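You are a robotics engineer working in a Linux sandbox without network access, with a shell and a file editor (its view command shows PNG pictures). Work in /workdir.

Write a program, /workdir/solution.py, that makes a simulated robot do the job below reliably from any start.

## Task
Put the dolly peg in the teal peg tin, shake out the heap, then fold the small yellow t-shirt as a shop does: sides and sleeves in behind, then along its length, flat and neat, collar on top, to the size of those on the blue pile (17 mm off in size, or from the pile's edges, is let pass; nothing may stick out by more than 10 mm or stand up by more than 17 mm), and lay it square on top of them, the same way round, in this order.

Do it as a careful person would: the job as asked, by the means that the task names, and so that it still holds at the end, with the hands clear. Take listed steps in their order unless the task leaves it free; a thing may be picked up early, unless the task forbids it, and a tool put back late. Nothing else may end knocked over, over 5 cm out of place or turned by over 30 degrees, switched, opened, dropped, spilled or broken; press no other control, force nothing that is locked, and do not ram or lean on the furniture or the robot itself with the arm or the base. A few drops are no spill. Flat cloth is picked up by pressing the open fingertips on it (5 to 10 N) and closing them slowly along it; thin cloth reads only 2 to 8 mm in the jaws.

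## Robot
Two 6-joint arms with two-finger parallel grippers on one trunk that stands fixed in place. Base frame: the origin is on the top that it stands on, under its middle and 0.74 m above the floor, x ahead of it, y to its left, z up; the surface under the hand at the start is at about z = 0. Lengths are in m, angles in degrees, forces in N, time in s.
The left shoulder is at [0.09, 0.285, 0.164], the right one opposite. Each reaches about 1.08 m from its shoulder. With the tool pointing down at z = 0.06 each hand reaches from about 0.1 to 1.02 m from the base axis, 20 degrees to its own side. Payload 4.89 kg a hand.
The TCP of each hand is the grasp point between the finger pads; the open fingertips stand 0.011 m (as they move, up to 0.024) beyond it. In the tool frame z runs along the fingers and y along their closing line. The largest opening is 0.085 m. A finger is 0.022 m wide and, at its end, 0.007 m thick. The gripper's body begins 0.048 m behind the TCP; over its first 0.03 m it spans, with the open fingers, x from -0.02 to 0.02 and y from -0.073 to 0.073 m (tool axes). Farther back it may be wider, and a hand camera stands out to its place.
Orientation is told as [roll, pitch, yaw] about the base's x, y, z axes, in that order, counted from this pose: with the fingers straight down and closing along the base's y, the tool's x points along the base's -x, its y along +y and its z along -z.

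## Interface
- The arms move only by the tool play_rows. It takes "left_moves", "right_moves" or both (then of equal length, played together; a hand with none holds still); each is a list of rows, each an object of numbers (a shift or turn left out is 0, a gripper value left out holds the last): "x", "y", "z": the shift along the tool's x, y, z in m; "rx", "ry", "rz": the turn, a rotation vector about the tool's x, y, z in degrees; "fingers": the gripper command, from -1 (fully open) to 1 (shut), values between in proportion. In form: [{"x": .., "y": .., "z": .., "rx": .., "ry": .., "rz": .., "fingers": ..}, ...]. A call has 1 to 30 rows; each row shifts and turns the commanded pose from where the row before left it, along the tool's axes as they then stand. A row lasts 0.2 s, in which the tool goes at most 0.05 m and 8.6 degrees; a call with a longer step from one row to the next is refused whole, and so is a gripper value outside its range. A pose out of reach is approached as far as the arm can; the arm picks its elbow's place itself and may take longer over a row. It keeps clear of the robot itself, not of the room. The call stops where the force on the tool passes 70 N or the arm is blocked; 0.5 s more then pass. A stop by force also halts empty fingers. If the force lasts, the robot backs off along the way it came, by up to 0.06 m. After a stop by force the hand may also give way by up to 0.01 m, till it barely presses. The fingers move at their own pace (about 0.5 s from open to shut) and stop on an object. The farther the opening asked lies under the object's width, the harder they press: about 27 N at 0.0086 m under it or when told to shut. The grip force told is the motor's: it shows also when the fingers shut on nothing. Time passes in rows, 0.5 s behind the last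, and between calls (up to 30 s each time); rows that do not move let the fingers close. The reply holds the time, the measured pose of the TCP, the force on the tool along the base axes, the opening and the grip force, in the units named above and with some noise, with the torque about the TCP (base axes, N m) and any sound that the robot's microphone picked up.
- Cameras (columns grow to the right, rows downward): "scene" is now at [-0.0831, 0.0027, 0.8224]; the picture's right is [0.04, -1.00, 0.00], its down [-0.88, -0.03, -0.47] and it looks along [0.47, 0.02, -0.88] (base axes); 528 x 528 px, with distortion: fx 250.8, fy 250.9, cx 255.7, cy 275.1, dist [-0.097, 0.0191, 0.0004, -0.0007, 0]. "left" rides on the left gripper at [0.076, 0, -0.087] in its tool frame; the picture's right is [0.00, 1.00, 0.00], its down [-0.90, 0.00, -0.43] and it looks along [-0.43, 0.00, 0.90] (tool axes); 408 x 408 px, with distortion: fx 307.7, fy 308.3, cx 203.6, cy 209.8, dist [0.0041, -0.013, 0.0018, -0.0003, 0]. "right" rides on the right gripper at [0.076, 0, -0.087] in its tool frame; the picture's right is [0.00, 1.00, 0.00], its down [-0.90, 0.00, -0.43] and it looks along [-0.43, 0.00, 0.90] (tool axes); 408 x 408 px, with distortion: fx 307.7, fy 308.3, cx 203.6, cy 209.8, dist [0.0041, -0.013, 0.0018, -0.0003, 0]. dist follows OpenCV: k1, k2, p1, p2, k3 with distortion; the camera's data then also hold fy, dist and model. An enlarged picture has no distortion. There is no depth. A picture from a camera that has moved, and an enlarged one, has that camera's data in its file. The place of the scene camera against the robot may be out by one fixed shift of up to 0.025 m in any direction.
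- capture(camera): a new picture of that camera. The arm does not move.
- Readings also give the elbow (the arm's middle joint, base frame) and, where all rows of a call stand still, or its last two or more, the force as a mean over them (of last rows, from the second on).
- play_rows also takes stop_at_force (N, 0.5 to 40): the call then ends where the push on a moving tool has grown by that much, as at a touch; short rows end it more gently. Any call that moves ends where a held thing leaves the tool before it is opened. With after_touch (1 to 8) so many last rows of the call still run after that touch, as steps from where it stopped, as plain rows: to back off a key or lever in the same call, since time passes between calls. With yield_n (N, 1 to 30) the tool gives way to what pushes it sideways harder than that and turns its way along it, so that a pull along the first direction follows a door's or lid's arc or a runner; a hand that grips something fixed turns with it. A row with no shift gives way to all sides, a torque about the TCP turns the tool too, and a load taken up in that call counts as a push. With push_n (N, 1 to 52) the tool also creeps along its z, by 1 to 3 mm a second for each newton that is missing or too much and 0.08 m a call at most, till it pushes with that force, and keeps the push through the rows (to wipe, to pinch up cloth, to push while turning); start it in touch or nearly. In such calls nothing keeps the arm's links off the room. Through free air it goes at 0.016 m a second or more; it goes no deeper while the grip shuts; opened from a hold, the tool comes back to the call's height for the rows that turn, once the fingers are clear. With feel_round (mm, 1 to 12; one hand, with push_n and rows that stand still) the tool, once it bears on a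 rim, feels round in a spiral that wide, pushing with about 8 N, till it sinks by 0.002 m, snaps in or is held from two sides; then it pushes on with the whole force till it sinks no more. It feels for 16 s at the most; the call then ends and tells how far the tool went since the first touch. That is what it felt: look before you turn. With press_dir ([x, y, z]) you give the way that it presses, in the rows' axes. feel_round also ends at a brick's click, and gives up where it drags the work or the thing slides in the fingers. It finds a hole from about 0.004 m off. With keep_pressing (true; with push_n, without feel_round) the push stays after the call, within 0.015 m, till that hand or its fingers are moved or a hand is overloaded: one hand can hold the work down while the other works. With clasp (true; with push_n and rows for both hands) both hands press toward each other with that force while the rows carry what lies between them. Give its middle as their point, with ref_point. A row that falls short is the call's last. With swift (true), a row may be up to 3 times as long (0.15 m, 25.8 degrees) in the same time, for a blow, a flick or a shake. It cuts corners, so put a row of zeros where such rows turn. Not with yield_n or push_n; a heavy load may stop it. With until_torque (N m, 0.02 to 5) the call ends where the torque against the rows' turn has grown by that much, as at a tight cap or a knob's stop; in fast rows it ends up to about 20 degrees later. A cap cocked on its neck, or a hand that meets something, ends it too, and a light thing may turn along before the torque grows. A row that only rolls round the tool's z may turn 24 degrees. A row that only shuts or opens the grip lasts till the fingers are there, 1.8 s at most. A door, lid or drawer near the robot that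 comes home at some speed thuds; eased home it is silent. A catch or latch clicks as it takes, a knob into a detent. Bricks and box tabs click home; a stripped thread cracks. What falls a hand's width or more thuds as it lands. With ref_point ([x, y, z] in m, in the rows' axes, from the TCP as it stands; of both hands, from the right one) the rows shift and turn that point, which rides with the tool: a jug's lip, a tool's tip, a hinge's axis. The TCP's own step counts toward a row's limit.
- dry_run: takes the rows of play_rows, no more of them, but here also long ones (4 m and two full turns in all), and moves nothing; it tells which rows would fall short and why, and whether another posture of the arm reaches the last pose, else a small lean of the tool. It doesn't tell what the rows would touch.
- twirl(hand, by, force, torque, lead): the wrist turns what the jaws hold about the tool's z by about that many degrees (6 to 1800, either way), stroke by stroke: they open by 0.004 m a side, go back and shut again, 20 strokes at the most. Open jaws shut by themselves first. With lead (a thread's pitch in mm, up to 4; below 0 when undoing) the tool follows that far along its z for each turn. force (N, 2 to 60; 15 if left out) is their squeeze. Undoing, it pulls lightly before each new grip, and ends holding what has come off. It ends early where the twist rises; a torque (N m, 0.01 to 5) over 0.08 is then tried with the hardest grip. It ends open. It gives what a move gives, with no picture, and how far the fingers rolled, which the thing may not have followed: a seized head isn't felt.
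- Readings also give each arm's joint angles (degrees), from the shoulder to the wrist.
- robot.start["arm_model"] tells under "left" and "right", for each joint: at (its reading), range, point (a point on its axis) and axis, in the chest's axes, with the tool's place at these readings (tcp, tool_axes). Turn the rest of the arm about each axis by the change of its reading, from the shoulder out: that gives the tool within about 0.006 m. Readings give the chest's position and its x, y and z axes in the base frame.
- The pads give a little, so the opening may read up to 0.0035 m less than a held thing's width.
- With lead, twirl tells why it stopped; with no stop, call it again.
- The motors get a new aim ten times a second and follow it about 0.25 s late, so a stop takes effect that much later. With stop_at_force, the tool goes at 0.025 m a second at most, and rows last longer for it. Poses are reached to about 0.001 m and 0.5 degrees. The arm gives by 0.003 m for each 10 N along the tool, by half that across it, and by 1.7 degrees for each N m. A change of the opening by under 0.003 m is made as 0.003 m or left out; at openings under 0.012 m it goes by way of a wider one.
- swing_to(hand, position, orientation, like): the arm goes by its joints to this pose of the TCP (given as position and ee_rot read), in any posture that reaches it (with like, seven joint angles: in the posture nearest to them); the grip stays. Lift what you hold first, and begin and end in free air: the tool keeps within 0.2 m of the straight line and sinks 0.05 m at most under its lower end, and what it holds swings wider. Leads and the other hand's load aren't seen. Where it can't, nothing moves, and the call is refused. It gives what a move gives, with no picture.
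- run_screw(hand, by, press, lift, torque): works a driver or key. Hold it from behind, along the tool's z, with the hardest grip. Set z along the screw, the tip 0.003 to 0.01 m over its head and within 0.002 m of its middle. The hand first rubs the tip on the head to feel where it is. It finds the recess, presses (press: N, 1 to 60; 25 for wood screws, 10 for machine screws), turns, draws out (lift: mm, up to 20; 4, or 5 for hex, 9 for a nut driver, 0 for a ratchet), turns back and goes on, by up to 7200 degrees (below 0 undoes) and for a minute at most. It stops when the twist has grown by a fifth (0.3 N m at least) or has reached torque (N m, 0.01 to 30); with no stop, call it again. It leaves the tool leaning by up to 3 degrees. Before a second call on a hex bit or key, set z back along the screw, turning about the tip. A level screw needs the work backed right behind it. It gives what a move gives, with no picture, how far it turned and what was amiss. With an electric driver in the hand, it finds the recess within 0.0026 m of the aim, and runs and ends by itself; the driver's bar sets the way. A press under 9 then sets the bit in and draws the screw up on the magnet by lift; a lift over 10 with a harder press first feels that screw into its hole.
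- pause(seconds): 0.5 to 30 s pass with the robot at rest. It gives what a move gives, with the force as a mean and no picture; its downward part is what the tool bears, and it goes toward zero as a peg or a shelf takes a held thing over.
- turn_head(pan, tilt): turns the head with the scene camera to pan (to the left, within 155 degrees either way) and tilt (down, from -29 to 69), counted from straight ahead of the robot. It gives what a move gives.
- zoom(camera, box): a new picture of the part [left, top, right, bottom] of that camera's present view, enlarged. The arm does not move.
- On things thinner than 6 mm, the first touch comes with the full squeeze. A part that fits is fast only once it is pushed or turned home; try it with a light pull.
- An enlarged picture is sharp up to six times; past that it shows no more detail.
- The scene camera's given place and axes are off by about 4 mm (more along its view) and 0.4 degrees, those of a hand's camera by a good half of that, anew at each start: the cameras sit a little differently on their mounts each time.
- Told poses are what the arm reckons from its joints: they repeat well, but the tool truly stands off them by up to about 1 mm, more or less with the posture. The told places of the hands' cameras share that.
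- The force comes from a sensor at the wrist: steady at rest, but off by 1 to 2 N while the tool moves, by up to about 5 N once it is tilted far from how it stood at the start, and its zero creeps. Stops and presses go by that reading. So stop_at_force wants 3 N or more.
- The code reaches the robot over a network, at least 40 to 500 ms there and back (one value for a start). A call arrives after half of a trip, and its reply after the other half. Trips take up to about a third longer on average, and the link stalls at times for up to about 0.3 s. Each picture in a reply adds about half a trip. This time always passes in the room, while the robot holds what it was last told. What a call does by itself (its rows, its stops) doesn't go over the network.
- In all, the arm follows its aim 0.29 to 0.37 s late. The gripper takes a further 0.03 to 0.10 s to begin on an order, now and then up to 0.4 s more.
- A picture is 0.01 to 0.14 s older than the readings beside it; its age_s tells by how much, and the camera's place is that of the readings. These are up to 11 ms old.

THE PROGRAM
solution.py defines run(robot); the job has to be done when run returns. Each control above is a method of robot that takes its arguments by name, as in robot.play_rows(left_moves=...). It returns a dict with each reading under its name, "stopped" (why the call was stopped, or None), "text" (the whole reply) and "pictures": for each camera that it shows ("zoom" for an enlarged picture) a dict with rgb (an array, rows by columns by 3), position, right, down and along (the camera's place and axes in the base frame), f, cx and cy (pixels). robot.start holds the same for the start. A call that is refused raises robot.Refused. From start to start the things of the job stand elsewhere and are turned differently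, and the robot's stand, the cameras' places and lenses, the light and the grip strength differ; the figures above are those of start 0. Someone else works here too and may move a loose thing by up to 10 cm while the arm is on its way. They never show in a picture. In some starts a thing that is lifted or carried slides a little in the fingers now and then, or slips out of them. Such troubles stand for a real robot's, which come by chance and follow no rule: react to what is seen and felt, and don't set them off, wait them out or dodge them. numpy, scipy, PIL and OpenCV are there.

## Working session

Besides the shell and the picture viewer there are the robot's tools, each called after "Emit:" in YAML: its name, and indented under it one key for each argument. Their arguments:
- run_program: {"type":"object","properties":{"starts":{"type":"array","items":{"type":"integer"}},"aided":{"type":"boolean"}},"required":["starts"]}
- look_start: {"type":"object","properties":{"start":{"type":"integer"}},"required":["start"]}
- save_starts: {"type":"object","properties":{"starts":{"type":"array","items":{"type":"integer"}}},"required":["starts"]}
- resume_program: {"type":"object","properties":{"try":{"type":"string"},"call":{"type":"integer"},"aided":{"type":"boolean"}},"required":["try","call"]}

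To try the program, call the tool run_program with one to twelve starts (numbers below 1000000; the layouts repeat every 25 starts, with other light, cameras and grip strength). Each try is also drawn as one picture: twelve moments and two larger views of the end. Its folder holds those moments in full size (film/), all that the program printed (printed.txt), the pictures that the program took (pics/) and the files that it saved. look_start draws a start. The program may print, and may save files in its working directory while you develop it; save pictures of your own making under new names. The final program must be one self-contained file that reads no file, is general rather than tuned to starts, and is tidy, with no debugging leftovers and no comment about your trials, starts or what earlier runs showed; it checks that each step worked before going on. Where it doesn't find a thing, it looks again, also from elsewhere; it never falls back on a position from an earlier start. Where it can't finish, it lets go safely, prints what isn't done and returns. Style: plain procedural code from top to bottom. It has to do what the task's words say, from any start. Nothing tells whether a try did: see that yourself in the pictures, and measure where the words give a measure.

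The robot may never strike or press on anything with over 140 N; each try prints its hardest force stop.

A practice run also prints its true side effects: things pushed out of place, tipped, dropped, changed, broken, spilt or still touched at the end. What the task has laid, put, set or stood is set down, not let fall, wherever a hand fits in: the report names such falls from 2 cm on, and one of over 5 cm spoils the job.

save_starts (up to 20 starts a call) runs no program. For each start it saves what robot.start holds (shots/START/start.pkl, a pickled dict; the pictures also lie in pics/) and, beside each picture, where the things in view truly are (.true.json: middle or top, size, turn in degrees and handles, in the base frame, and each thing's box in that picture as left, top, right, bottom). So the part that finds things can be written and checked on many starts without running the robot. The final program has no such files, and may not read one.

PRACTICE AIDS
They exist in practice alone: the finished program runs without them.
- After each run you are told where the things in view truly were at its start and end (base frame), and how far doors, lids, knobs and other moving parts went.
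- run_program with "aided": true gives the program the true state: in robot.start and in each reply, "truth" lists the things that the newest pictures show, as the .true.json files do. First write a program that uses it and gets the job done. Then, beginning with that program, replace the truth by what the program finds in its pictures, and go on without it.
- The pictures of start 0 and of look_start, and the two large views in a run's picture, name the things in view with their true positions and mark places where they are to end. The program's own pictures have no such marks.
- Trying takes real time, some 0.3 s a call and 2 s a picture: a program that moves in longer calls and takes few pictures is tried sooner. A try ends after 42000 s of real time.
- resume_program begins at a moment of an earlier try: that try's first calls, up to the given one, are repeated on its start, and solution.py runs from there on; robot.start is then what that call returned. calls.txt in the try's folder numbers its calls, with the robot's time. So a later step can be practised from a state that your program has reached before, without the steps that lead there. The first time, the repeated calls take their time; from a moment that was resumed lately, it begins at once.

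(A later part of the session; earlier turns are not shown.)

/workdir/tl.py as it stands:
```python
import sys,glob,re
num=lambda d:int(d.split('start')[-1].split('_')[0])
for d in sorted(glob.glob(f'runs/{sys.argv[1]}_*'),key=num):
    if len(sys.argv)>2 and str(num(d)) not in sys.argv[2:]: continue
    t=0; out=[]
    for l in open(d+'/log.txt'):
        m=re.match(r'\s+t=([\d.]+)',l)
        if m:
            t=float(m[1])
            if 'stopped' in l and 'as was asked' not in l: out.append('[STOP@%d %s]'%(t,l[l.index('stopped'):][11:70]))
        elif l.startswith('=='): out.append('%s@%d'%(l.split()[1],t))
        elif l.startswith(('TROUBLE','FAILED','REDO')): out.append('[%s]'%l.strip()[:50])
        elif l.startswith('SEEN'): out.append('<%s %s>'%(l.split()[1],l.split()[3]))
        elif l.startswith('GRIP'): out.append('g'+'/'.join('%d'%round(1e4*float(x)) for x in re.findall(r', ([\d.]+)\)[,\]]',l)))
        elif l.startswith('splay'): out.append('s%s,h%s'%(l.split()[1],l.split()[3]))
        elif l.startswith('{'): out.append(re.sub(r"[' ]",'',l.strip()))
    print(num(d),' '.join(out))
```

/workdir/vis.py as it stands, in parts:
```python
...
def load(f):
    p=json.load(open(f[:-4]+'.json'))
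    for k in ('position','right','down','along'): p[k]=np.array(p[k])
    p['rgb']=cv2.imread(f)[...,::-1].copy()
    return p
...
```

Emit:
run_program:
  starts: [12,13,14,15,16,17,18,19,20,21,22,23]
  aided: true

```text
start 12: the program ran to its end; ended at 40 s after 261 calls; force stops 0; side effects: none; picture: runs/027_start12/film.png
truly, at the start (base frame, m): dolly peg middle [0.022, -0.1, 0.008], turned -19.0 degrees; tin top [0.024, -0.24, 0.004], turned -99.0 degrees; small yellow t-shirt middle [0.165, 0.209, 0.033], its own corners (two of the hem, then the upper outer ends) [[0.097, 0.209, 0.001], [0.156, 0.211, 0.001], [0.199, 0.11, 0.001], [0.11, 0.287, 0.001]], the middle of its top edge [0.254, 0.203, 0.008], 19% lying open; ironing basket middle [0.437, 0.431, 0.023], turned 3.0 degrees
truly, at the end (base frame, m): dolly peg middle [-0.016, -0.082, 0.008], turned -21.0 degrees; tin top [0.024, -0.24, 0.004], turned -99.0 degrees; small yellow t-shirt middle [0.165, 0.209, 0.033], its own corners (two of the hem, then the upper outer ends) [[0.097, 0.209, 0.001], [0.156, 0.211, 0.001], [0.199, 0.11, 0.001], [0.11, 0.287, 0.001]], the middle of its top edge [0.254, 0.203, 0.008], 19% lying open; ironing basket middle [0.437, 0.431, 0.023], turned 3.0 degrees; folded blue t-shirt middle [0.222, -0.195, 0.031], turned -89.0 degrees; folded blue t-shirt middle [0.232, -0.191, 0.01], turned -92.0 degrees; teal peg tin middle [0.024, -0.24, 0.02], turned -99.0 degrees
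FAILED the peg is not in the tin

start 13: the program ran to its end; ended at 364 s after 168 calls; force stops 0; side effects: none; picture: runs/027_start13/film.png
truly, at the start (base frame, m): dolly peg middle [0.016, -0.105, 0.008], turned -27.0 degrees; tin top [0.005, -0.233, 0.004], turned -85.0 degrees; small yellow t-shirt middle [0.155, 0.191, 0.033], its own corners (two of the hem, then the upper outer ends) [[0.223, 0.191, 0.001], [0.164, 0.189, 0.001], [0.121, 0.29, 0.001], [0.21, 0.113, 0.001]], the middle of its top edge [0.066, 0.197, 0.008], 19% lying open; ironing basket middle [0.459, 0.384, 0.023], turned -34.0 degrees
truly, at the end (base frame, m): dolly peg middle [0.004, -0.241, 0.012], turned 94.0 degrees; tin top [0.005, -0.233, 0.004], turned -85.0 degrees; small yellow t-shirt middle [0.204, -0.172, 0.057], its own corners (two of the hem, then the upper outer ends) [[0.295, -0.114, 0.054], [0.303, -0.208, 0.048], [0.224, -0.129, 0.06], [0.206, -0.2, 0.051]], the middle of its top edge [0.306, -0.165, 0.049], 25% lying open; ironing basket middle [0.459, 0.384, 0.023], turned -34.0 degrees; folded blue t-shirt middle [0.222, -0.178, 0.031], turned -90.0 degrees; folded blue t-shirt middle [0.232, -0.175, 0.01], turned -93.0 degrees

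start 14: the program ran to its end; ended at 350 s after 151 calls; force stops 2, the hardest at 70 N; side effects: ws basket is still touched; picture: runs/027_start14/film.png
truly, at the start (base frame, m): dolly peg middle [0.025, -0.089, 0.008], turned -4.0 degrees; tin top [0.012, -0.235, 0.004], turned -85.0 degrees; small yellow t-shirt middle [0.165, 0.209, 0.033], its own corners (two of the hem, then the upper outer ends) [[0.097, 0.209, 0.001], [0.156, 0.211, 0.001], [0.199, 0.11, 0.001], [0.11, 0.287, 0.001]], the middle of its top edge [0.254, 0.203, 0.008], 19% lying open; ironing basket middle [0.51, 0.394, 0.023], turned 0.0 degrees
truly, at the end (base frame, m): dolly peg middle [0.012, -0.236, 0.012], turned 94.0 degrees; tin top [0.012, -0.235, 0.004], turned -85.0 degrees; small yellow t-shirt middle [0.435, 0.059, 0.005], its own corners (two of the hem, then the upper outer ends) [[0.627, -0.072, 0.018], [0.527, -0.163, 0.002], [0.219, -0.012, 0.01], [0.333, 0.117, 0.012]], the middle of its top edge [0.317, 0.222, 0.002], 73% lying open; ironing basket middle [0.521, 0.413, 0.023], turned 1.0 degrees
FAILED stopped in row 20 (left hand): the force on the tool passed its limit at 70 N (the readings are from
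FAILED stopped in row 19 (left hand): the force on the tool passed its limit at 70 N (the readings are from
FAILED late

start 15: the program ran to its end; ended at 308 s after 159 calls; force stops 0; side effects: ws tee is still touched; picture: runs/027_start15/film.png
truly, at the start (base frame, m): dolly peg middle [0.024, -0.11, 0.008], turned -22.0 degrees; tin top [0.021, -0.227, 0.004], turned -99.0 degrees; small yellow t-shirt middle [0.155, 0.191, 0.033], its own corners (two of the hem, then the upper outer ends) [[0.223, 0.191, 0.001], [0.164, 0.189, 0.001], [0.121, 0.29, 0.001], [0.21, 0.113, 0.001]], the middle of its top edge [0.066, 0.197, 0.008], 19% lying open; ironing basket middle [0.525, 0.413, 0.023], turned 0.0 degrees; folded blue t-shirt middle [0.222, -0.232, 0.031], turned -89.0 degrees; folded blue t-shirt middle [0.232, -0.228, 0.01], turned -92.0 degrees
truly, at the end (base frame, m): dolly peg middle [0.018, -0.23, 0.012], turned 80.0 degrees; tin top [0.021, -0.227, 0.004], turned -99.0 degrees; small yellow t-shirt middle [0.205, -0.226, 0.057], its own corners (two of the hem, then the upper outer ends) [[0.3, -0.212, 0.064], [0.301, -0.268, 0.051], [0.211, -0.191, 0.052], [0.236, -0.282, 0.056]], the middle of its top edge [0.303, -0.23, 0.062], 25% lying open; folded blue t-shirt middle [0.222, -0.232, 0.031], turned -89.0 degrees; folded blue t-shirt middle [0.232, -0.228, 0.01], turned -92.0 degrees; teal peg tin middle [0.021, -0.227, 0.02], turned -99.0 degrees
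FAILED a pose was out of reach
FAILED late

start 16: the program ran to its end; ended at 355 s after 157 calls; force stops 0; side effects: none; picture: runs/027_start16/film.png
truly, at the start (base frame, m): dolly peg middle [0.008, -0.106, 0.008], turned -11.0 degrees; tin top [0.011, -0.215, 0.004], turned -85.0 degrees; small yellow t-shirt middle [0.165, 0.209, 0.033], its own corners (two of the hem, then the upper outer ends) [[0.097, 0.209, 0.001], [0.156, 0.211, 0.001], [0.199, 0.11, 0.001], [0.11, 0.287, 0.001]], the middle of its top edge [0.254, 0.203, 0.008], 19% lying open; ironing basket middle [0.435, 0.413, 0.023], turned -2.0 degrees
truly, at the end (base frame, m): dolly peg middle [0.009, -0.216, 0.012], turned 94.0 degrees; tin top [0.011, -0.215, 0.004], turned -85.0 degrees; small yellow t-shirt middle [0.199, -0.19, 0.056], its own corners (two of the hem, then the upper outer ends) [[0.294, -0.165, 0.054], [0.277, -0.212, 0.056], [0.203, -0.148, 0.05], [0.214, -0.225, 0.07]], the middle of its top edge [0.299, -0.197, 0.054], 25% lying open; ironing basket middle [0.435, 0.413, 0.023], turned -2.0 degrees; folded blue t-shirt middle [0.22, -0.189, 0.031], turned -89.0 degrees; folded blue t-shirt middle [0.23, -0.185, 0.01], turned -92.0 degrees

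start 17: the program ran to its end; ended at 394 s after 180 calls; force stops 0; side effects: none; picture: runs/027_start17/film.png
truly, at the start (base frame, m): dolly peg middle [0.023, -0.085, 0.008], turned -23.0 degrees; tin top [0.015, -0.209, 0.004], turned -90.0 degrees; small yellow t-shirt middle [0.155, 0.191, 0.033], its own corners (two of the hem, then the upper outer ends) [[0.223, 0.191, 0.001], [0.164, 0.189, 0.001], [0.121, 0.29, 0.001], [0.21, 0.113, 0.001]], the middle of its top edge [0.066, 0.197, 0.008], 19% lying open; ironing basket middle [0.48, 0.371, 0.023], turned -14.0 degrees
truly, at the end (base frame, m): dolly peg middle [0.014, -0.209, 0.012], turned 89.0 degrees; tin top [0.015, -0.209, 0.004], turned -90.0 degrees; small yellow t-shirt middle [0.192, -0.198, 0.055], its own corners (two of the hem, then the upper outer ends) [[0.296, -0.158, 0.054], [0.296, -0.212, 0.05], [0.21, -0.161, 0.057], [0.186, -0.218, 0.056]], the middle of its top edge [0.289, -0.184, 0.06], 27% lying open; ironing basket middle [0.469, 0.368, 0.023], turned -19.0 degrees; folded blue t-shirt middle [0.211, -0.198, 0.031], turned -86.0 degrees; folded blue t-shirt middle [0.223, -0.192, 0.01], turned -89.0 degrees
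FAILED stopped in row 1 (left hand): the held thing left the tool; the commanded pose is now the measured o

start 18: the program ran to its end; ended at 428 s after 168 calls; force stops 0; side effects: ws tee is still touched; picture: runs/027_start18/film.png
truly, at the start (base frame, m): dolly peg middle [0.008, -0.1, 0.008], turned -5.0 degrees; tin top [0.015, -0.228, 0.004], turned -87.0 degrees; small yellow t-shirt middle [0.155, 0.191, 0.033], its own corners (two of the hem, then the upper outer ends) [[0.223, 0.191, 0.001], [0.164, 0.189, 0.001], [0.121, 0.29, 0.001], [0.21, 0.113, 0.001]], the middle of its top edge [0.066, 0.197, 0.008], 19% lying open; ironing basket middle [0.486, 0.405, 0.023], turned 8.0 degrees
truly, at the end (base frame, m): dolly peg middle [0.016, -0.23, 0.012], turned 92.0 degrees; tin top [0.015, -0.228, 0.004], turned -87.0 degrees; small yellow t-shirt middle [0.208, -0.244, 0.056], its own corners (two of the hem, then the upper outer ends) [[0.302, -0.199, 0.052], [0.309, -0.269, 0.061], [0.24, -0.183, 0.058], [0.217, -0.268, 0.052]], the middle of its top edge [0.304, -0.254, 0.054], 26% lying open; folded blue t-shirt middle [0.224, -0.247, 0.031], turned -86.0 degrees; folded blue t-shirt middle [0.236, -0.24, 0.01], turned -88.0 degrees; teal peg tin middle [0.015, -0.228, 0.02], turned -87.0 degrees
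FAILED a pose was out of reach
FAILED late

start 19: the program ran to its end; ended at 339 s after 153 calls; force stops 0; side effects: none; picture: runs/027_start19/film.png
truly, at the start (base frame, m): dolly peg middle [0.025, -0.089, 0.008], turned -4.0 degrees; tin top [0.023, -0.229, 0.004], turned -85.0 degrees; small yellow t-shirt middle [0.165, 0.209, 0.033], its own corners (two of the hem, then the upper outer ends) [[0.097, 0.209, 0.001], [0.156, 0.211, 0.001], [0.199, 0.11, 0.001], [0.11, 0.287, 0.001]], the middle of its top edge [0.254, 0.203, 0.008], 19% lying open; ironing basket middle [0.456, 0.385, 0.023], turned -1.0 degrees
truly, at the end (base frame, m): dolly peg middle [0.023, -0.231, 0.012], turned 94.0 degrees; tin top [0.023, -0.229, 0.004], turned -85.0 degrees; small yellow t-shirt middle [0.201, -0.242, 0.055], its own corners (two of the hem, then the upper outer ends) [[0.303, -0.205, 0.054], [0.3, -0.288, 0.062], [0.214, -0.206, 0.053], [0.216, -0.295, 0.062]], the middle of its top edge [0.303, -0.242, 0.056], 25% lying open; folded blue t-shirt middle [0.223, -0.245, 0.031], turned -91.0 degrees; folded blue t-shirt middle [0.233, -0.242, 0.01], turned -93.0 degrees; teal peg tin middle [0.023, -0.229, 0.02], turned -85.0 degrees; ironing basket middle [0.456, 0.385, 0.023], turned -1.0 degrees
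FAILED a pose was out of reach
FAILED late

start 20: the program ran to its end; ended at 306 s after 151 calls; force stops 0; side effects: none; picture: runs/027_start20/film.png
truly, at the start (base frame, m): dolly peg middle [0.038, -0.11, 0.008], turned -4.0 degrees; tin top [0.014, -0.246, 0.004], turned -92.0 degrees; small yellow t-shirt middle [0.165, 0.209, 0.033], its own corners (two of the hem, then the upper outer ends) [[0.097, 0.209, 0.001], [0.156, 0.211, 0.001], [0.199, 0.11, 0.001], [0.11, 0.287, 0.001]], the middle of its top edge [0.254, 0.203, 0.008], 19% lying open; ironing basket middle [0.482, 0.402, 0.023], turned 12.0 degrees; folded blue t-shirt middle [0.225, -0.197, 0.031], turned -89.0 degrees; folded blue t-shirt middle [0.235, -0.193, 0.01], turned -91.0 degrees
truly, at the end (base frame, m): dolly peg middle [0.015, -0.249, 0.012], turned 88.0 degrees; tin top [0.014, -0.246, 0.004], turned -92.0 degrees; small yellow t-shirt middle [0.205, -0.193, 0.056], its own corners (two of the hem, then the upper outer ends) [[0.296, -0.159, 0.055], [0.291, -0.23, 0.063], [0.223, -0.139, 0.055], [0.217, -0.203, 0.052]], the middle of its top edge [0.3, -0.21, 0.057], 26% lying open; ironing basket middle [0.482, 0.402, 0.023], turned 12.0 degrees; folded blue t-shirt middle [0.225, -0.197, 0.031], turned -89.0 degrees; folded blue t-shirt middle [0.235, -0.193, 0.01], turned -91.0 degrees

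start 21: the program ran to its end; ended at 367 s after 157 calls; force stops 0; side effects: none; picture: runs/027_start21/film.png
truly, at the start (base frame, m): dolly peg middle [0.014, -0.107, 0.008], turned 0.0 degrees; tin top [0.008, -0.238, 0.004], turned -99.0 degrees; small yellow t-shirt middle [0.165, 0.209, 0.033], its own corners (two of the hem, then the upper outer ends) [[0.097, 0.209, 0.001], [0.156, 0.211, 0.001], [0.199, 0.11, 0.001], [0.11, 0.287, 0.001]], the middle of its top edge [0.254, 0.203, 0.008], 19% lying open; ironing basket middle [0.505, 0.38, 0.023], turned 15.0 degrees; folded blue t-shirt middle [0.216, -0.201, 0.031], turned -90.0 degrees; folded blue t-shirt middle [0.226, -0.198, 0.01], turned -93.0 degrees
truly, at the end (base frame, m): dolly peg middle [0.007, -0.242, 0.012], turned 80.0 degrees; tin top [0.008, -0.238, 0.004], turned -99.0 degrees; small yellow t-shirt middle [0.207, -0.201, 0.057], its own corners (two of the hem, then the upper outer ends) [[0.298, -0.163, 0.051], [0.311, -0.226, 0.061], [0.232, -0.15, 0.055], [0.218, -0.237, 0.051]], the middle of its top edge [0.309, -0.203, 0.057], 24% lying open; ironing basket middle [0.505, 0.38, 0.023], turned 15.0 degrees; folded blue t-shirt middle [0.216, -0.201, 0.031], turned -90.0 degrees; folded blue t-shirt middle [0.226, -0.198, 0.01], turned -93.0 degrees

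start 22: the program ran to its end; ended at 404 s after 193 calls; force stops 0; side effects: none; picture: runs/027_start22/film.png
truly, at the start (base frame, m): dolly peg middle [0.005, -0.084, 0.008], turned -13.0 degrees; tin top [0.016, -0.212, 0.004], turned -78.0 degrees; small yellow t-shirt middle [0.165, 0.209, 0.033], its own corners (two of the hem, then the upper outer ends) [[0.097, 0.209, 0.001], [0.156, 0.211, 0.001], [0.199, 0.11, 0.001], [0.11, 0.287, 0.001]], the middle of its top edge [0.254, 0.203, 0.008], 19% lying open; ironing basket middle [0.521, 0.396, 0.023], turned 0.0 degrees
truly, at the end (base frame, m): dolly peg middle [0.013, -0.211, 0.012], turned 102.0 degrees; tin top [0.017, -0.212, 0.004], turned -79.0 degrees; small yellow t-shirt middle [0.215, -0.244, 0.056], its own corners (two of the hem, then the upper outer ends) [[0.307, -0.201, 0.051], [0.315, -0.26, 0.049], [0.22, -0.193, 0.057], [0.248, -0.275, 0.052]], the middle of its top edge [0.318, -0.239, 0.05], 25% lying open; folded blue t-shirt middle [0.226, -0.244, 0.031], turned -82.0 degrees; folded blue t-shirt middle [0.237, -0.233, 0.01], turned -84.0 degrees; teal peg tin middle [0.017, -0.212, 0.02], turned -79.0 degrees
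FAILED a pose was out of reach
FAILED late

start 23: the program ran to its end; ended at 418 s after 177 calls; force stops 0; side effects: none; picture: runs/027_start23/film.png
truly, at the start (base frame, m): dolly peg middle [0.012, -0.092, 0.008], turned -21.0 degrees; tin top [0.024, -0.239, 0.004], turned -100.0 degrees; small yellow t-shirt middle [0.165, 0.209, 0.033], its own corners (two of the hem, then the upper outer ends) [[0.097, 0.209, 0.001], [0.156, 0.211, 0.001], [0.199, 0.11, 0.001], [0.11, 0.287, 0.001]], the middle of its top edge [0.254, 0.203, 0.008], 19% lying open; ironing basket middle [0.492, 0.384, 0.023], turned 6.0 degrees
truly, at the end (base frame, m): dolly peg middle [0.025, -0.244, 0.012], turned 80.0 degrees; tin top [0.024, -0.239, 0.004], turned -100.0 degrees; small yellow t-shirt middle [0.196, -0.207, 0.056], its own corners (two of the hem, then the upper outer ends) [[0.3, -0.175, 0.053], [0.29, -0.235, 0.054], [0.205, -0.163, 0.051], [0.219, -0.255, 0.057]], the middle of its top edge [0.301, -0.213, 0.054], 25% lying open; folded blue t-shirt middle [0.214, -0.208, 0.031], turned -92.0 degrees; teal peg tin middle [0.024, -0.239, 0.02], turned -100.0 degrees; folded blue t-shirt middle [0.224, -0.207, 0.01], turned -94.0 degrees; ironing basket middle [0.493, 0.385, 0.023], turned 6.0 degrees
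FAILED a pose was out of reach
FAILED late
```

```bash
cd /workdir && python3 tl.py 027; python3 vm.py 027 'end\.|endH|endpat' 0.55
```

```text
12 {w3:0.034,curl:0,w4:0.046,early:0.004,pitch:0.7,pat:True,cap:300} [TROUBLE the peg is not in the fingers] [TROUBLE the hand cannot reach the peg and the tin] [TROUBLE the hand cannot reach the peg and the tin] [TROUBLE the hand cannot reach the peg and the tin] [TROUBLE the hand cannot reach the peg and the tin] [TROUBLE the hand cannot reach the peg and the tin] [TROUBLE the hand cannot reach the peg and the tin] [FAILED the peg is not in the tin]
13 {w3:0.044,curl:12,w4:0.046,early:0.004,pitch:1,pat:False,cap:300} hoist@31 spread@64 g35 g43 spread@117 g41 g49 open@166 g35/41 open@194 g41/32 <open 0.67> first@232 g41/41 <once 0.85> second@260 s0,h0 g23/35 <strip 0.91> hem@284 s6,h0 g64/67 pile@324 <packet 0.90> s3,h10 g72/84 <end 0.78> done@360
14 {w3:0.034,curl:0,w4:0.054,early:0.004,pitch:1,pat:False,cap:300} hoist@26 spread@54 g51 g40 spread@104 g29 g35 open@155 g32/32 open@186 g32/32 <open 0.71> first@218 g40/35 <once 0.78> second@250 s0,h0 [STOP@256 row 20 (left hand): the force on the tool passed its limit ] [FAILED stopped in row 20 (left hand): the force on] open@261 g35/35 open@293 g35/32 <open 0.72> first@324 g45/32 [STOP@347 row 19 (left hand): the force on the tool passed its limit ] [FAILED stopped in row 19 (left hand): the force on] [FAILED late]
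15 {w3:0.044,curl:12,w4:0.054,early:0.004,pitch:0.7,pat:True,cap:300} hoist@24 spread@52 g32 g32 open@103 g32/32 <open 0.65> first@135 g35/38 <once 0.89> second@165 s0,h0 g24/32 <strip 0.90> hem@187 s6,h0 g73/46 pile@224 <packet 0.92> s3,h26 g73/73 <end 0.71> [FAILED a pose was out of reach] hoist@257 [TROUBLE a pose was out of reach] hoist@265 [TROUBLE a pose was out of reach] hoist@274 [TROUBLE a pose was out of reach] hoist@282 [TROUBLE a pose was out of reach] hoist@291 [TROUBLE a pose was out of reach] hoist@299 [TROUBLE a pose was out of reach] [FAILED late]
16 {w3:0.034,curl:0,w4:0.046,early:0.012,pitch:1,pat:True,cap:300} hoist@28 spread@63 g40 g32 open@114 g32/40 open@146 g35/35 <open 0.67> first@180 g40/40 <once 0.84> second@218 s0,h0 g24/24 <strip 0.82> hem@243 s6,h0 g32/32 pile@283 <packet 0.90> s3,h10 g61/67 <end 0.66> <endpat 0.64>
17 {w3:0.044,curl:12,w4:0.046,early:0.012,pitch:1,pat:False,cap:300} hoist@27 spread@60 g48 g35 open@110 g35/35 open@145 g35/32 <open 0.71> first@177 g35/35 <once 0.81> second@209 s0,h0 [STOP@224 row 1 (left hand): the held thing left the tool; the comman] [FAILED stopped in row 1 (left hand): the held thin] open@230 g35/29 <open 0.69> first@262 g35/35 <once 0.85> second@294 s0,h0 g19/26 <strip 0.91> hem@317 s6,h0 g51/45 pile@351 <packet 0.93> s3,h18 g48/70 <end 0.63> done@390
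18 {w3:0.034,curl:0,w4:0.054,early:0.012,pitch:0.7,pat:False,cap:300} hoist@30 spread@63 g43 g61 spread@127 g32 g68 spread@179 g40 g32 open@229 g40/32 <open 0.65> first@273 g36/36 <once 0.69> second@305 s0,h0 g25/36 <strip 0.78> hem@336 s6,h0 g40/58 pile@374 <packet 0.82> s3,h26 g72/83 <end 0.70> done@416 [FAILED a pose was out of reach] [FAILED late]
19 {w3:0.044,curl:12,w4:0.054,early:0.012,pitch:1,pat:True,cap:300} hoist@28 spread@58 g36 g40 spread@110 g40/40 open@139 g32/40 open@166 g36/32 <open 0.67> first@203 g44/40 <once 0.84> second@236 s0,h0 g29/29 <strip 0.87> hem@260 s6,h0 g60/56 pile@299 <packet 0.95> s3,h26 g81/81 <end 0.71> [FAILED a pose was out of reach] [FAILED late]
20 {w3:0.034,curl:0,w4:0.046,early:0.004,pitch:1,pat:True,cap:300} hoist@25 spread@58 g44 g36 open@106 g32/32 <open 0.65> first@140 g40/40 <once 0.72> second@171 s0,h0 g20/24 <strip 0.80> hem@193 s6,h0 g36/64 pile@230 <packet 0.86> s3,h10 g40/68 g44 g72 <end 0.73> <endpat 0.68>
21 {w3:0.044,curl:12,w4:0.046,early:0.004,pitch:0.7,pat:False,cap:300} hoist@26 spread@59 g52 g43 spread@108 g29 g40 open@161 g32/36 open@191 g36/29 <open 0.72> first@224 g40/40 <once 0.80> second@256 s0,h0 g29/32 <strip 0.91> hem@285 s6,h0 g59/68 pile@323 <packet 0.95> s3,h18 g76/72 <end 0.69> done@363
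22 {w3:0.034,curl:0,w4:0.054,early:0.004,pitch:1,pat:False,cap:300} hoist@37 spread@72 g49 g36 spread@123 g29 g32 open@177 g32/23 open@205 g40/32 <open 0.71> first@248 g40/32 <once 0.76> second@291 s0,h0 g23/23 <strip 0.89> hem@316 s6,h0 g85/40 pile@356 <packet 0.94> s3,h18 g72/76 <end 0.65> done@393 [FAILED a pose was out of reach] [FAILED late]
23 {w3:0.044,curl:12,w4:0.054,early:0.004,pitch:1,pat:True,cap:300} hoist@26 spread@59 g36 g43 spread@111 g36 g32 open@163 g48/43 spread@192 g24 g43 open@251 g32/28 <open 0.68> first@283 g36/41 <once 0.86> second@316 s0,h0 g28/24 <strip 0.88> hem@340 s6,h0 g64/60 pile@378 <packet 0.96> s3,h18 g80/88 <end 0.76> [FAILED a pose was out of reach] [FAILED late]
(1100, 1980, 3)
```

View /workdir/tmp/a.png

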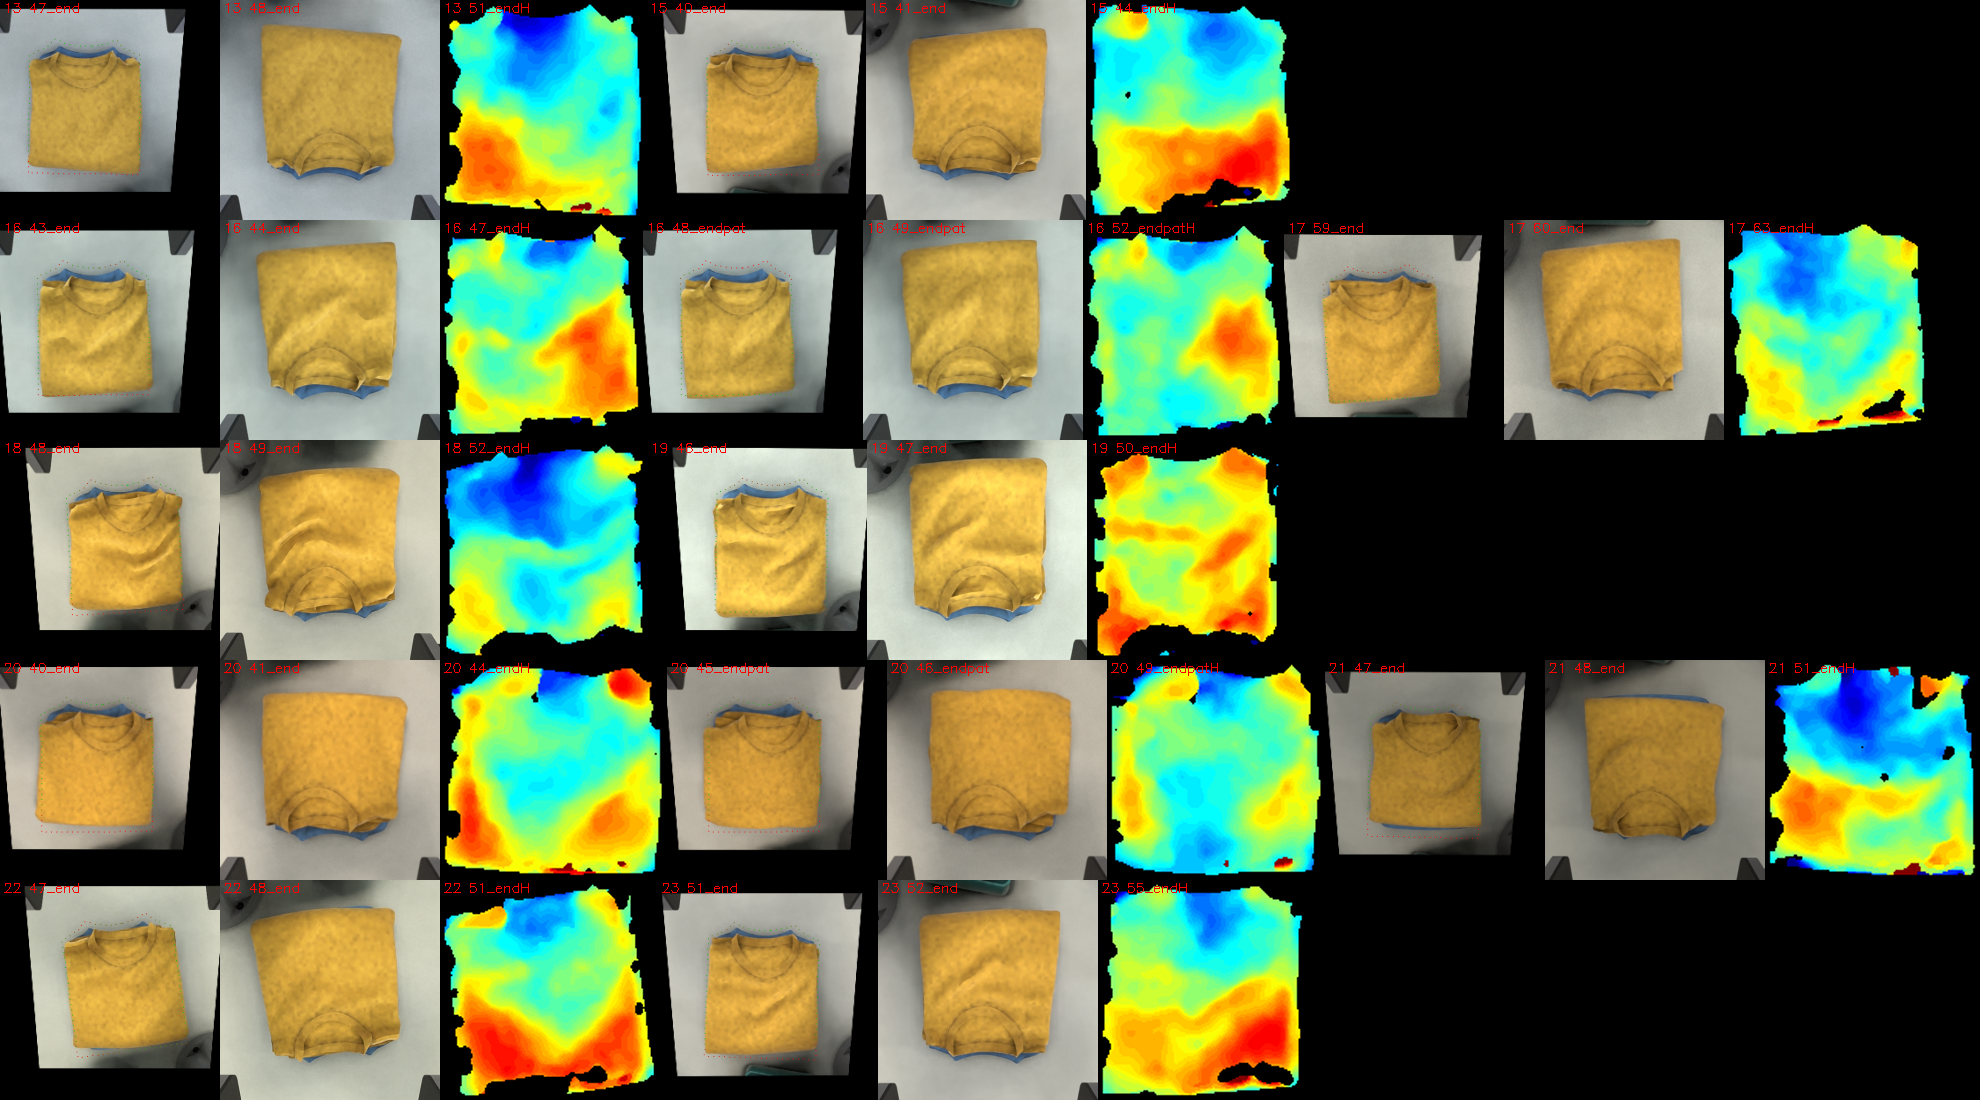

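```bash
cd /workdir && cat > tmp/fin.py <<'E'
import sys,glob,re,ast
num=lambda d:int(d.split('start')[-1].split('_')[0])
names=sys.argv[2].split(',')
for d in sorted(glob.glob(f'runs/{sys.argv[1]}_*'),key=num):
    L=open(d+'/log.txt').read().split('\n'); top=None
    for i,l in enumerate(L):
        if l.startswith('   TRUTH'): T=ast.literal_eval(l[9:])
        w=l.split()
        if w and w[0]=='PROFILE' and w[1] in names:
            p=re.sub(r' +nan| \.|\.(?=[ \]])','',l[l.index('lo'):]); p=re.sub(' +',' ',p); P=p
        if w and w[0]=='SEEN' and w[1] in names: S=' '.join(w[2:6])
        if w and w[0]=='RELIEF' and w[1] in names:
            print(num(d),w[1],S,P,'|',re.sub(' +',' ',l[l.index('['):]).replace('0.0','.0'),'true top %.3f'%(T['top_z']-0.042*('end' in w[1])))
E
python3 tmp/fin.py 027 end,endpat; python3 tmp/fin.py 027 packet; grep TRUTH runs/027_start13/log.txt | tail -1
```

```text
13 end score 0.78 misfit 0.034 lo [-92 -90 -89 -90 -93] hi [91 93 97 96 95] v 21.0 227.0 | [.011 .023 .038 .041 .066] known 0.88 true top 0.043
15 end score 0.71 misfit 0.039 lo [-91 -93 -95 -95 -97] hi [88 92 88 92 92] v 24.0 223.0 | [.015 .025 .041 .044 .068] known 0.85 true top 0.045
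16 end score 0.66 misfit 0.026 lo [-85 -91 -93 -90 -90] hi [88 91 95 98 99] v 23.0 231.0 | [.018 .027 .038 .04 .041] known 0.86 true top 0.043
16 endpat score 0.64 misfit 0.033 lo [-86 -92 -93 -91 -87] hi [89 91 93 98 96] v 23.0 233.0 | [.018 .024 .036 .04 .04 ] known 0.87 true top 0.040
17 end score 0.63 misfit 0.024 lo [-82 -96 -95 -94 -93] hi [95 95 96 97 94] v 23.0 231.0 | [.013 .023 .032 .043 .058] known 0.88 true top 0.037
18 end score 0.70 misfit 0.030 lo [-89 -91 -91 -93 -98] hi [101 95 94 94 93] v 23.0 223.0 | [.009 .02 .031 .033 .035] known 0.84 true top 0.044
19 end score 0.71 misfit 0.018 lo [-94 -97 -96 -94 -92 -81] hi [ 92 91 92 92 93 -28] v 19.0 237.0 | [.025 .032 .039 .042 .044] known 0.79 true top 0.037
20 end score 0.73 misfit 0.037 lo [ -86 -95 -99 -101 -104] hi [94 95 95 95 90] v 26.0 219.0 | [.018 .027 .039 .044 .07 ] known 0.89 true top 0.049
20 endpat score 0.68 misfit 0.033 lo [ -81 -101 -102 -102 -99] hi [97 97 95 93 90] v 25.0 223.0 | [.016 .024 .033 .035 .066] known 0.89 true top 0.040
21 end score 0.69 misfit 0.038 lo [-88 -87 -88 -90 -90] hi [91 93 96 96 99] v 18.0 211.0 | [.008 .023 .037 .058 .067] known 0.85 true top 0.046
22 end score 0.65 misfit 0.021 lo [-92 -93 -95 -96 -99] hi [98 97 97 97 98] v 17.0 224.0 | [.015 .028 .041 .043 .046] known 0.84 true top 0.039
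23 end score 0.76 misfit 0.031 lo [-89 -91 -93 -94 -93] hi [92 92 92 96 96] v 19.0 224.0 | [.015 .029 .041 .044 .066] known 0.87 true top 0.042
13 packet score 0.90 misfit 0.009 lo [-96 -95 -95 -94 -91] hi [91 94 93 94 95] v 2.0 230.0 | [.008 .024 .034 .038 .039] known 0.93 true top 0.037
15 packet score 0.92 misfit 0.009 lo [-93 -93 -93 -92 -94] hi [95 94 93 90 91] v 3.0 230.0 | [.011 .024 .034 .037 .038] known 0.92 true top 0.037
16 packet score 0.90 misfit 0.008 lo [-90 -92 -92 -92 -92] hi [93 95 93 91 92] v -2.0 230.0 | [.01 .03 .043 .045 .045] known 0.91 true top 0.042
17 packet score 0.93 misfit 0.006 lo [-97 -98 -98 -96 -94] hi [95 97 97 95 96] v 2.0 229.0 | [.014 .026 .037 .041 .043] known 0.91 true top 0.038
18 packet score 0.82 misfit 0.016 lo [-86 -95 -94 -92 -92] hi [97 94 94 93 93] v 2.0 229.0 | [.008 .02 .031 .036 .066] known 0.92 true top 0.039
19 packet score 0.95 misfit 0.010 lo [-93 -93 -95 -94 -92] hi [94 96 93 93 93] v -1.0 231.0 | [.01 .03 .038 .041 .041] known 0.92 true top 0.037
20 packet score 0.86 misfit 0.012 lo [-96 -93 -94 -96 -97] hi [98 96 95 95 99] v -2.0 229.0 | [.009 .026 .034 .039 .04 ] known 0.92 true top 0.038
21 packet score 0.95 misfit 0.005 lo [-94 -94 -94 -93 -93] hi [94 93 92 93 95] v 1.0 229.0 | [.007 .023 .031 .034 .035] known 0.93 true top 0.036
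22 packet score 0.94 misfit 0.005 lo [-93 -93 -94 -93 -93] hi [96 95 94 92 94] v -2.0 231.0 | [.006 .022 .032 .036 .041] known 0.92 true top 0.037
23 packet score 0.96 misfit 0.006 lo [-91 -93 -92 -92 -93] hi [93 95 94 93 91] v 0.0 230.0 | [.012 .027 .036 .038 .039] known 0.93 true top 0.036
   TRUTH {'centre': [0.204, -0.172, 0.057], 'corners': [[0.129, -0.08, 0.044], [0.107, -0.266, 0.051], [0.298, -0.267, 0.056], [0.299, -0.084, 0.065]], 'top_z': 0.085, 'own_corners': [[0.295, -0.114, 0.054], [0.303, -0.208, 0.048], [0.224, -0.129, 0.06], [0.206, -0.2, 0.051]], 'lies_open': 0.25, 'neck': [0.306, -0.165, 0.049]}
```

```bash
cd /workdir && python3 vm.py 027 '^z.*(packet|end)\.|carry' 0.82 13 15 19 20 21 22 23 17
```

```text
(1312, 1968, 3)
```

View /workdir/tmp/a.png

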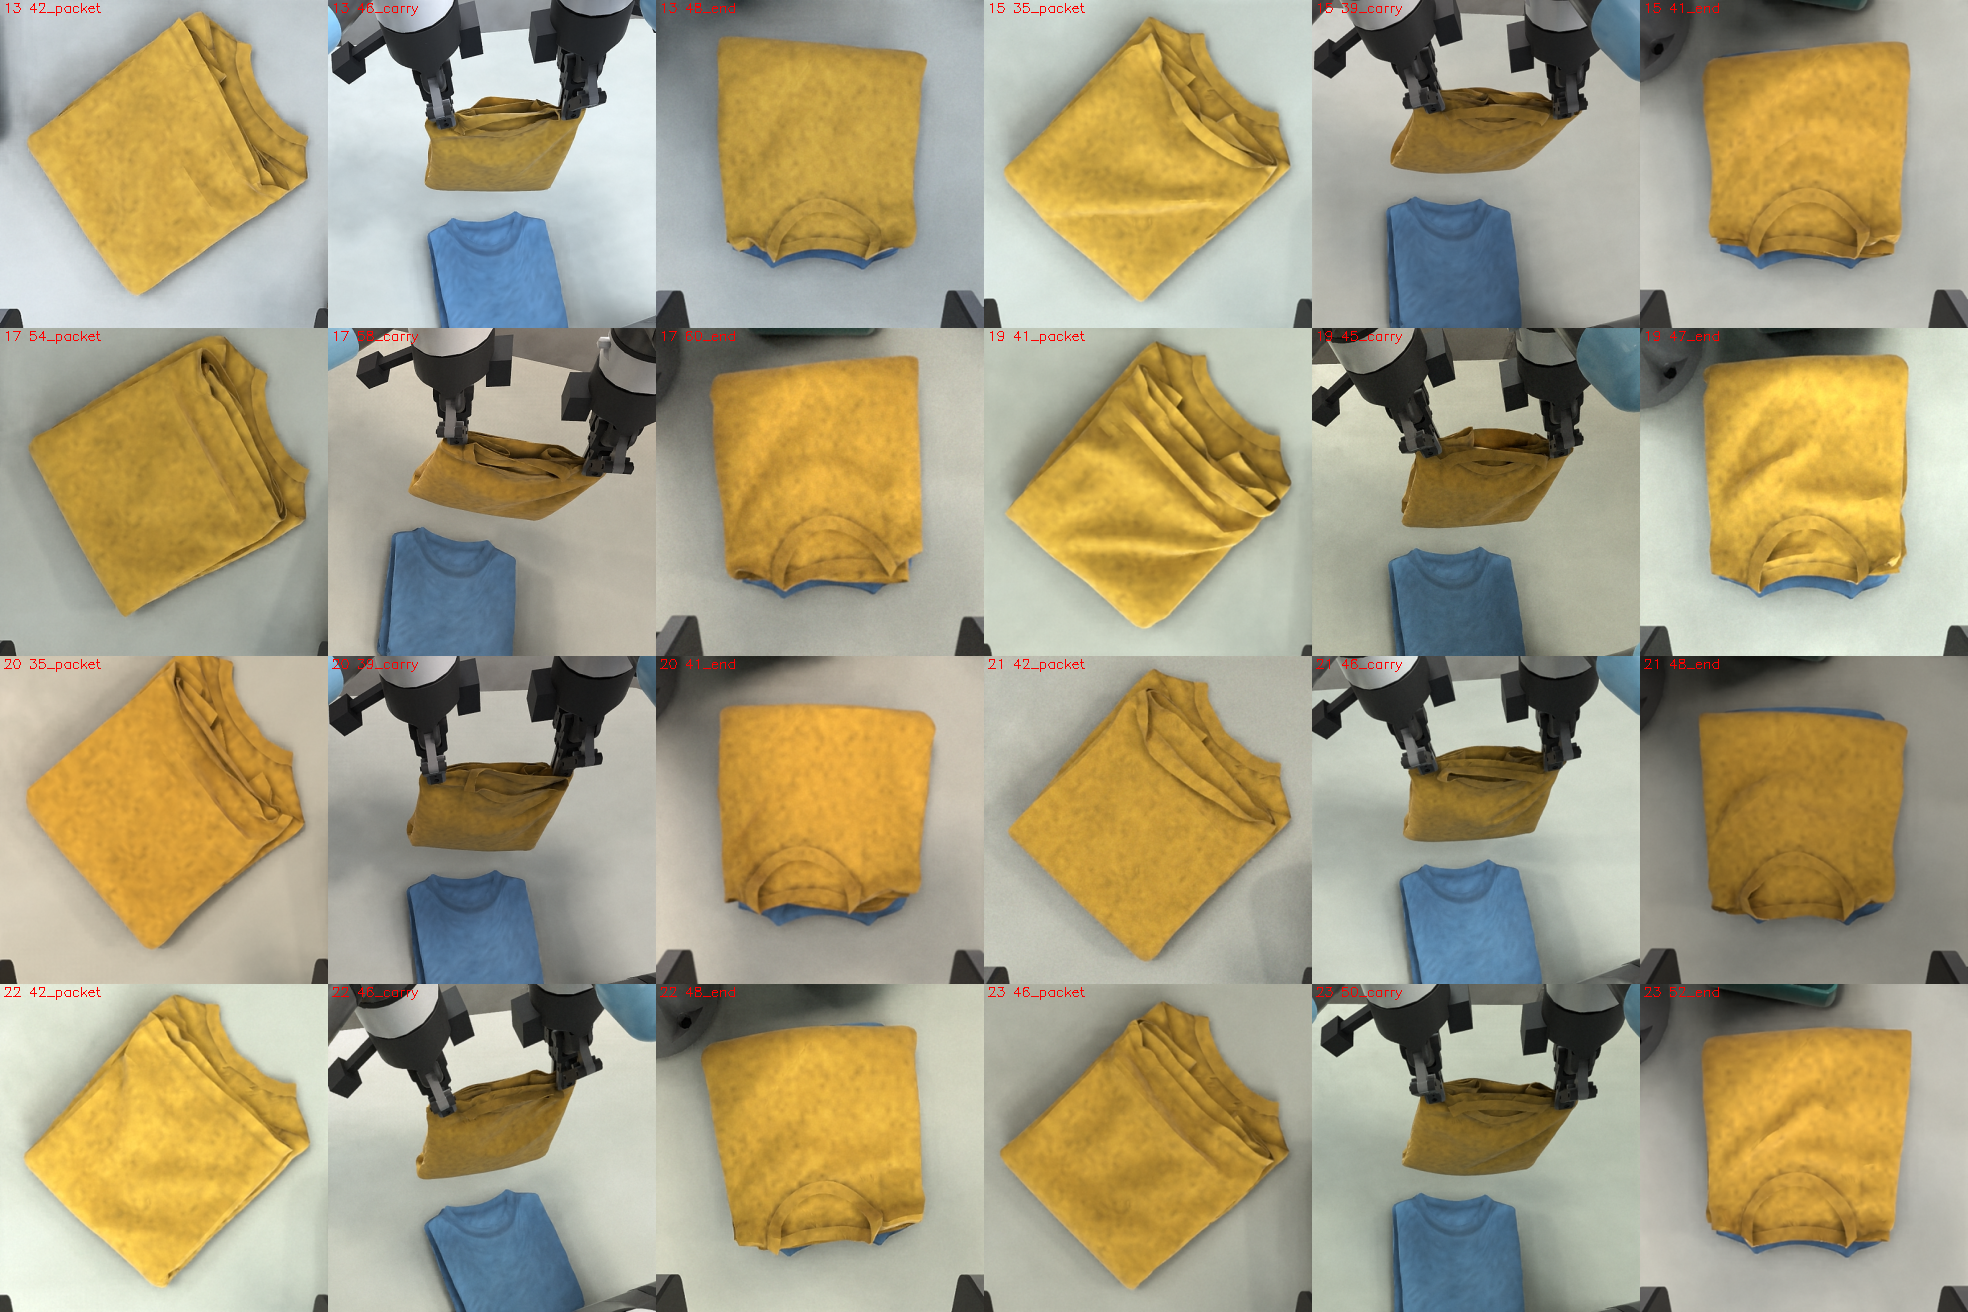

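```bash
cd /workdir && cat > tmp/tr.py <<'E'
import sys,os,glob,pickle,re,ast; sys.path.insert(0,'/workdir'); os.chdir('/workdir')
import numpy as np
num=lambda d:int(d.split('start')[-1].split('_')[0])
def H(a): return np.array([np.cos(np.radians(a)),np.sin(np.radians(a))])
def show(t,o,c,z0):
    F=np.array([H(c-90),-H(c)])
    f=lambda p:np.round(1000*np.r_[(np.array(p[:2])-o)@F.T,p[2]-z0]).astype(int).tolist()
    cs=sorted([f(p) for p in t['corners']],key=lambda p:(p[1]>120,p[0]))
    return 'neck %s corners %s hem %s top %d ctr %s'%(f(t['neck']),cs,sorted(f(p) for p in t['own_corners'][:2]),round(1000*(t['top_z']-z0)),f(t['centre']))
for d in sorted(glob.glob(f'runs/{sys.argv[1]}_*'),key=num):
    L=open(d+'/log.txt').read()
    for f in sorted(glob.glob(d+'/d*.pkl')):
        name=f.split('_')[-1][:-4]
        if name not in sys.argv[2].split(','): continue
        T=pickle.load(open(f,'rb'))['truth']; t=[t for t in T if 'yellow' in t['name']][0]
        if 'end' in name:
            b=max([t for t in T if 'blue' in t['name']],key=lambda t:t['centre'][2]); c=b['yaw']+90
            print(num(d),name,show(t,np.array(b['centre'][:2])+0.1145*H(c),c,0.042))
        else:
            p=ast.literal_eval(re.findall(r'PROFILE %s (\[[^\]]+\])'%name,L)[-1])
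            print(num(d),name,show(t,np.array(p[:2]),p[2],0))
E
python3 tmp/tr.py 027 packet,end,endpat; grep -h "^across" runs/027_*/log.txt
```

```text
13 packet neck [9, 12, 2] corners [[-93, 21, 9], [92, 17, 5], [-92, 219, 8], [92, 226, 12]] hem [[-34, 35, 20], [53, 45, 21]] top 37 ctr [1, 128, 12]
13 end neck [-13, 31, 7] corners [[-94, 38, 23], [89, 39, 14], [-98, 208, 2], [88, 230, 9]] hem [[-64, 42, 12], [30, 34, 6]] top 43 ctr [-6, 133, 15]
15 packet neck [-1, 13, 2] corners [[-95, 28, 10], [96, 25, 11], [-95, 222, 11], [90, 223, 13]] hem [[-36, 33, 7], [23, 31, 8]] top 37 ctr [-1, 129, 12]
15 end neck [-1, 33, 20] corners [[-91, 24, 9], [88, 40, 10], [-99, 223, 8], [84, 206, 17]] hem [[-20, 36, 22], [37, 36, 9]] top 45 ctr [-6, 131, 15]
16 packet neck [-7, 10, 2] corners [[-92, 15, 8], [90, 24, 5], [-81, 225, 21], [89, 219, 5]] hem [[-29, 43, 10], [25, 33, 9]] top 42 ctr [-1, 129, 13]
16 end neck [12, 35, 12] corners [[-86, 30, 18], [88, 35, 26], [-88, 229, 14], [96, 211, 23]] hem [[-23, 40, 13], [25, 58, 14]] top 43 ctr [2, 135, 15]
16 endpat neck [9, 36, 12] corners [[-86, 28, 15], [89, 38, 24], [-87, 232, 13], [95, 214, 14]] hem [[-23, 40, 12], [24, 58, 14]] top 40 ctr [1, 136, 14]
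17 packet neck [6, 14, 2] corners [[-92, 20, 5], [90, 19, 5], [-91, 228, 9], [93, 221, 33]] hem [[-22, 36, 17], [35, 35, 9]] top 38 ctr [1, 129, 11]
17 end neck [-9, 36, 18] corners [[-85, 19, 7], [90, 36, 18], [-95, 227, 17], [89, 226, 10]] hem [[-34, 27, 12], [20, 31, 8]] top 37 ctr [-1, 133, 13]
18 packet neck [-12, 11, 2] corners [[-99, 10, 6], [95, 28, 2], [-87, 219, 15], [95, 225, 21]] hem [[-34, 25, 10], [42, 36, 7]] top 39 ctr [1, 126, 11]
18 end neck [13, 35, 12] corners [[-93, 34, 1], [91, 32, 11], [-100, 214, 8], [84, 218, 16]] hem [[-42, 33, 10], [28, 31, 19]] top 44 ctr [-4, 130, 14]
19 packet neck [0, 10, 2] corners [[-88, 16, 3], [89, 20, 7], [-90, 229, 14], [78, 222, 17]] hem [[-47, 38, 10], [35, 35, 16]] top 37 ctr [-1, 130, 12]
19 end neck [-4, 35, 14] corners [[-97, 37, 10], [85, 35, 14], [-79, 232, 19], [90, 219, 2]] hem [[-41, 35, 12], [42, 37, 20]] top 37 ctr [-3, 137, 13]
20 packet neck [-11, 12, 2] corners [[-93, 14, 13], [94, 30, 3], [-93, 221, 7], [89, 227, 18]] hem [[-37, 37, 10], [44, 36, 9]] top 38 ctr [2, 128, 12]
20 end neck [16, 39, 14] corners [[-91, 48, 32], [91, 42, 36], [-94, 210, 16], [90, 216, 14]] hem [[-41, 45, 16], [35, 49, 21]] top 49 ctr [-3, 133, 16]
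20 endpat neck [14, 40, 15] corners [[-79, 37, 31], [93, 43, 32], [-102, 210, 15], [89, 221, 9]] hem [[-37, 43, 13], [34, 49, 21]] top 40 ctr [-4, 134, 14]
21 packet neck [0, 14, 2] corners [[-95, 24, 9], [96, 26, 8], [-89, 226, 15], [96, 227, 14]] hem [[-25, 32, 7], [35, 39, 9]] top 36 ctr [0, 130, 11]
21 end neck [2, 22, 15] corners [[-93, 37, 6], [85, 25, 14], [-95, 200, 12], [92, 212, 17]] hem [[-38, 33, 9], [25, 20, 19]] top 46 ctr [0, 124, 15]
22 packet neck [-5, 10, 2] corners [[-92, 18, 4], [92, 20, 6], [-96, 220, 16], [91, 219, 29]] hem [[-30, 35, 12], [32, 38, 7]] top 37 ctr [-1, 128, 11]
22 end neck [8, 23, 8] corners [[-89, 29, 10], [93, 38, 21], [-101, 201, 17], [90, 212, 11]] hem [[-31, 28, 9], [28, 29, 7]] top 39 ctr [-2, 125, 14]
23 packet neck [-2, 11, 2] corners [[-91, 19, 6], [91, 20, 12], [-94, 222, 4], [91, 225, 8]] hem [[-31, 31, 8], [40, 33, 10]] top 36 ctr [0, 129, 11]
23 end neck [2, 27, 12] corners [[-90, 28, 7], [91, 41, 12], [-91, 223, 19], [93, 209, 11]] hem [[-36, 30, 11], [24, 38, 12]] top 42 ctr [0, 133, 14]
across [-0.076  0.072] level 0.054 length 0.228
across [-0.073  0.074] level 0.065 length 0.226
across [-0.071  0.075] level 0.054 length 0.227
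across [-0.078  0.077] level 0.057 length 0.228
across [-0.075  0.076] level 0.071 length 0.225
across [-0.073  0.076] level 0.063 length 0.229
across [-0.075  0.078] level 0.055 length 0.228
across [-0.074  0.074] level 0.056 length 0.228
across [-0.074  0.075] level 0.061 length 0.230
across [-0.075  0.074] level 0.062 length 0.229
```

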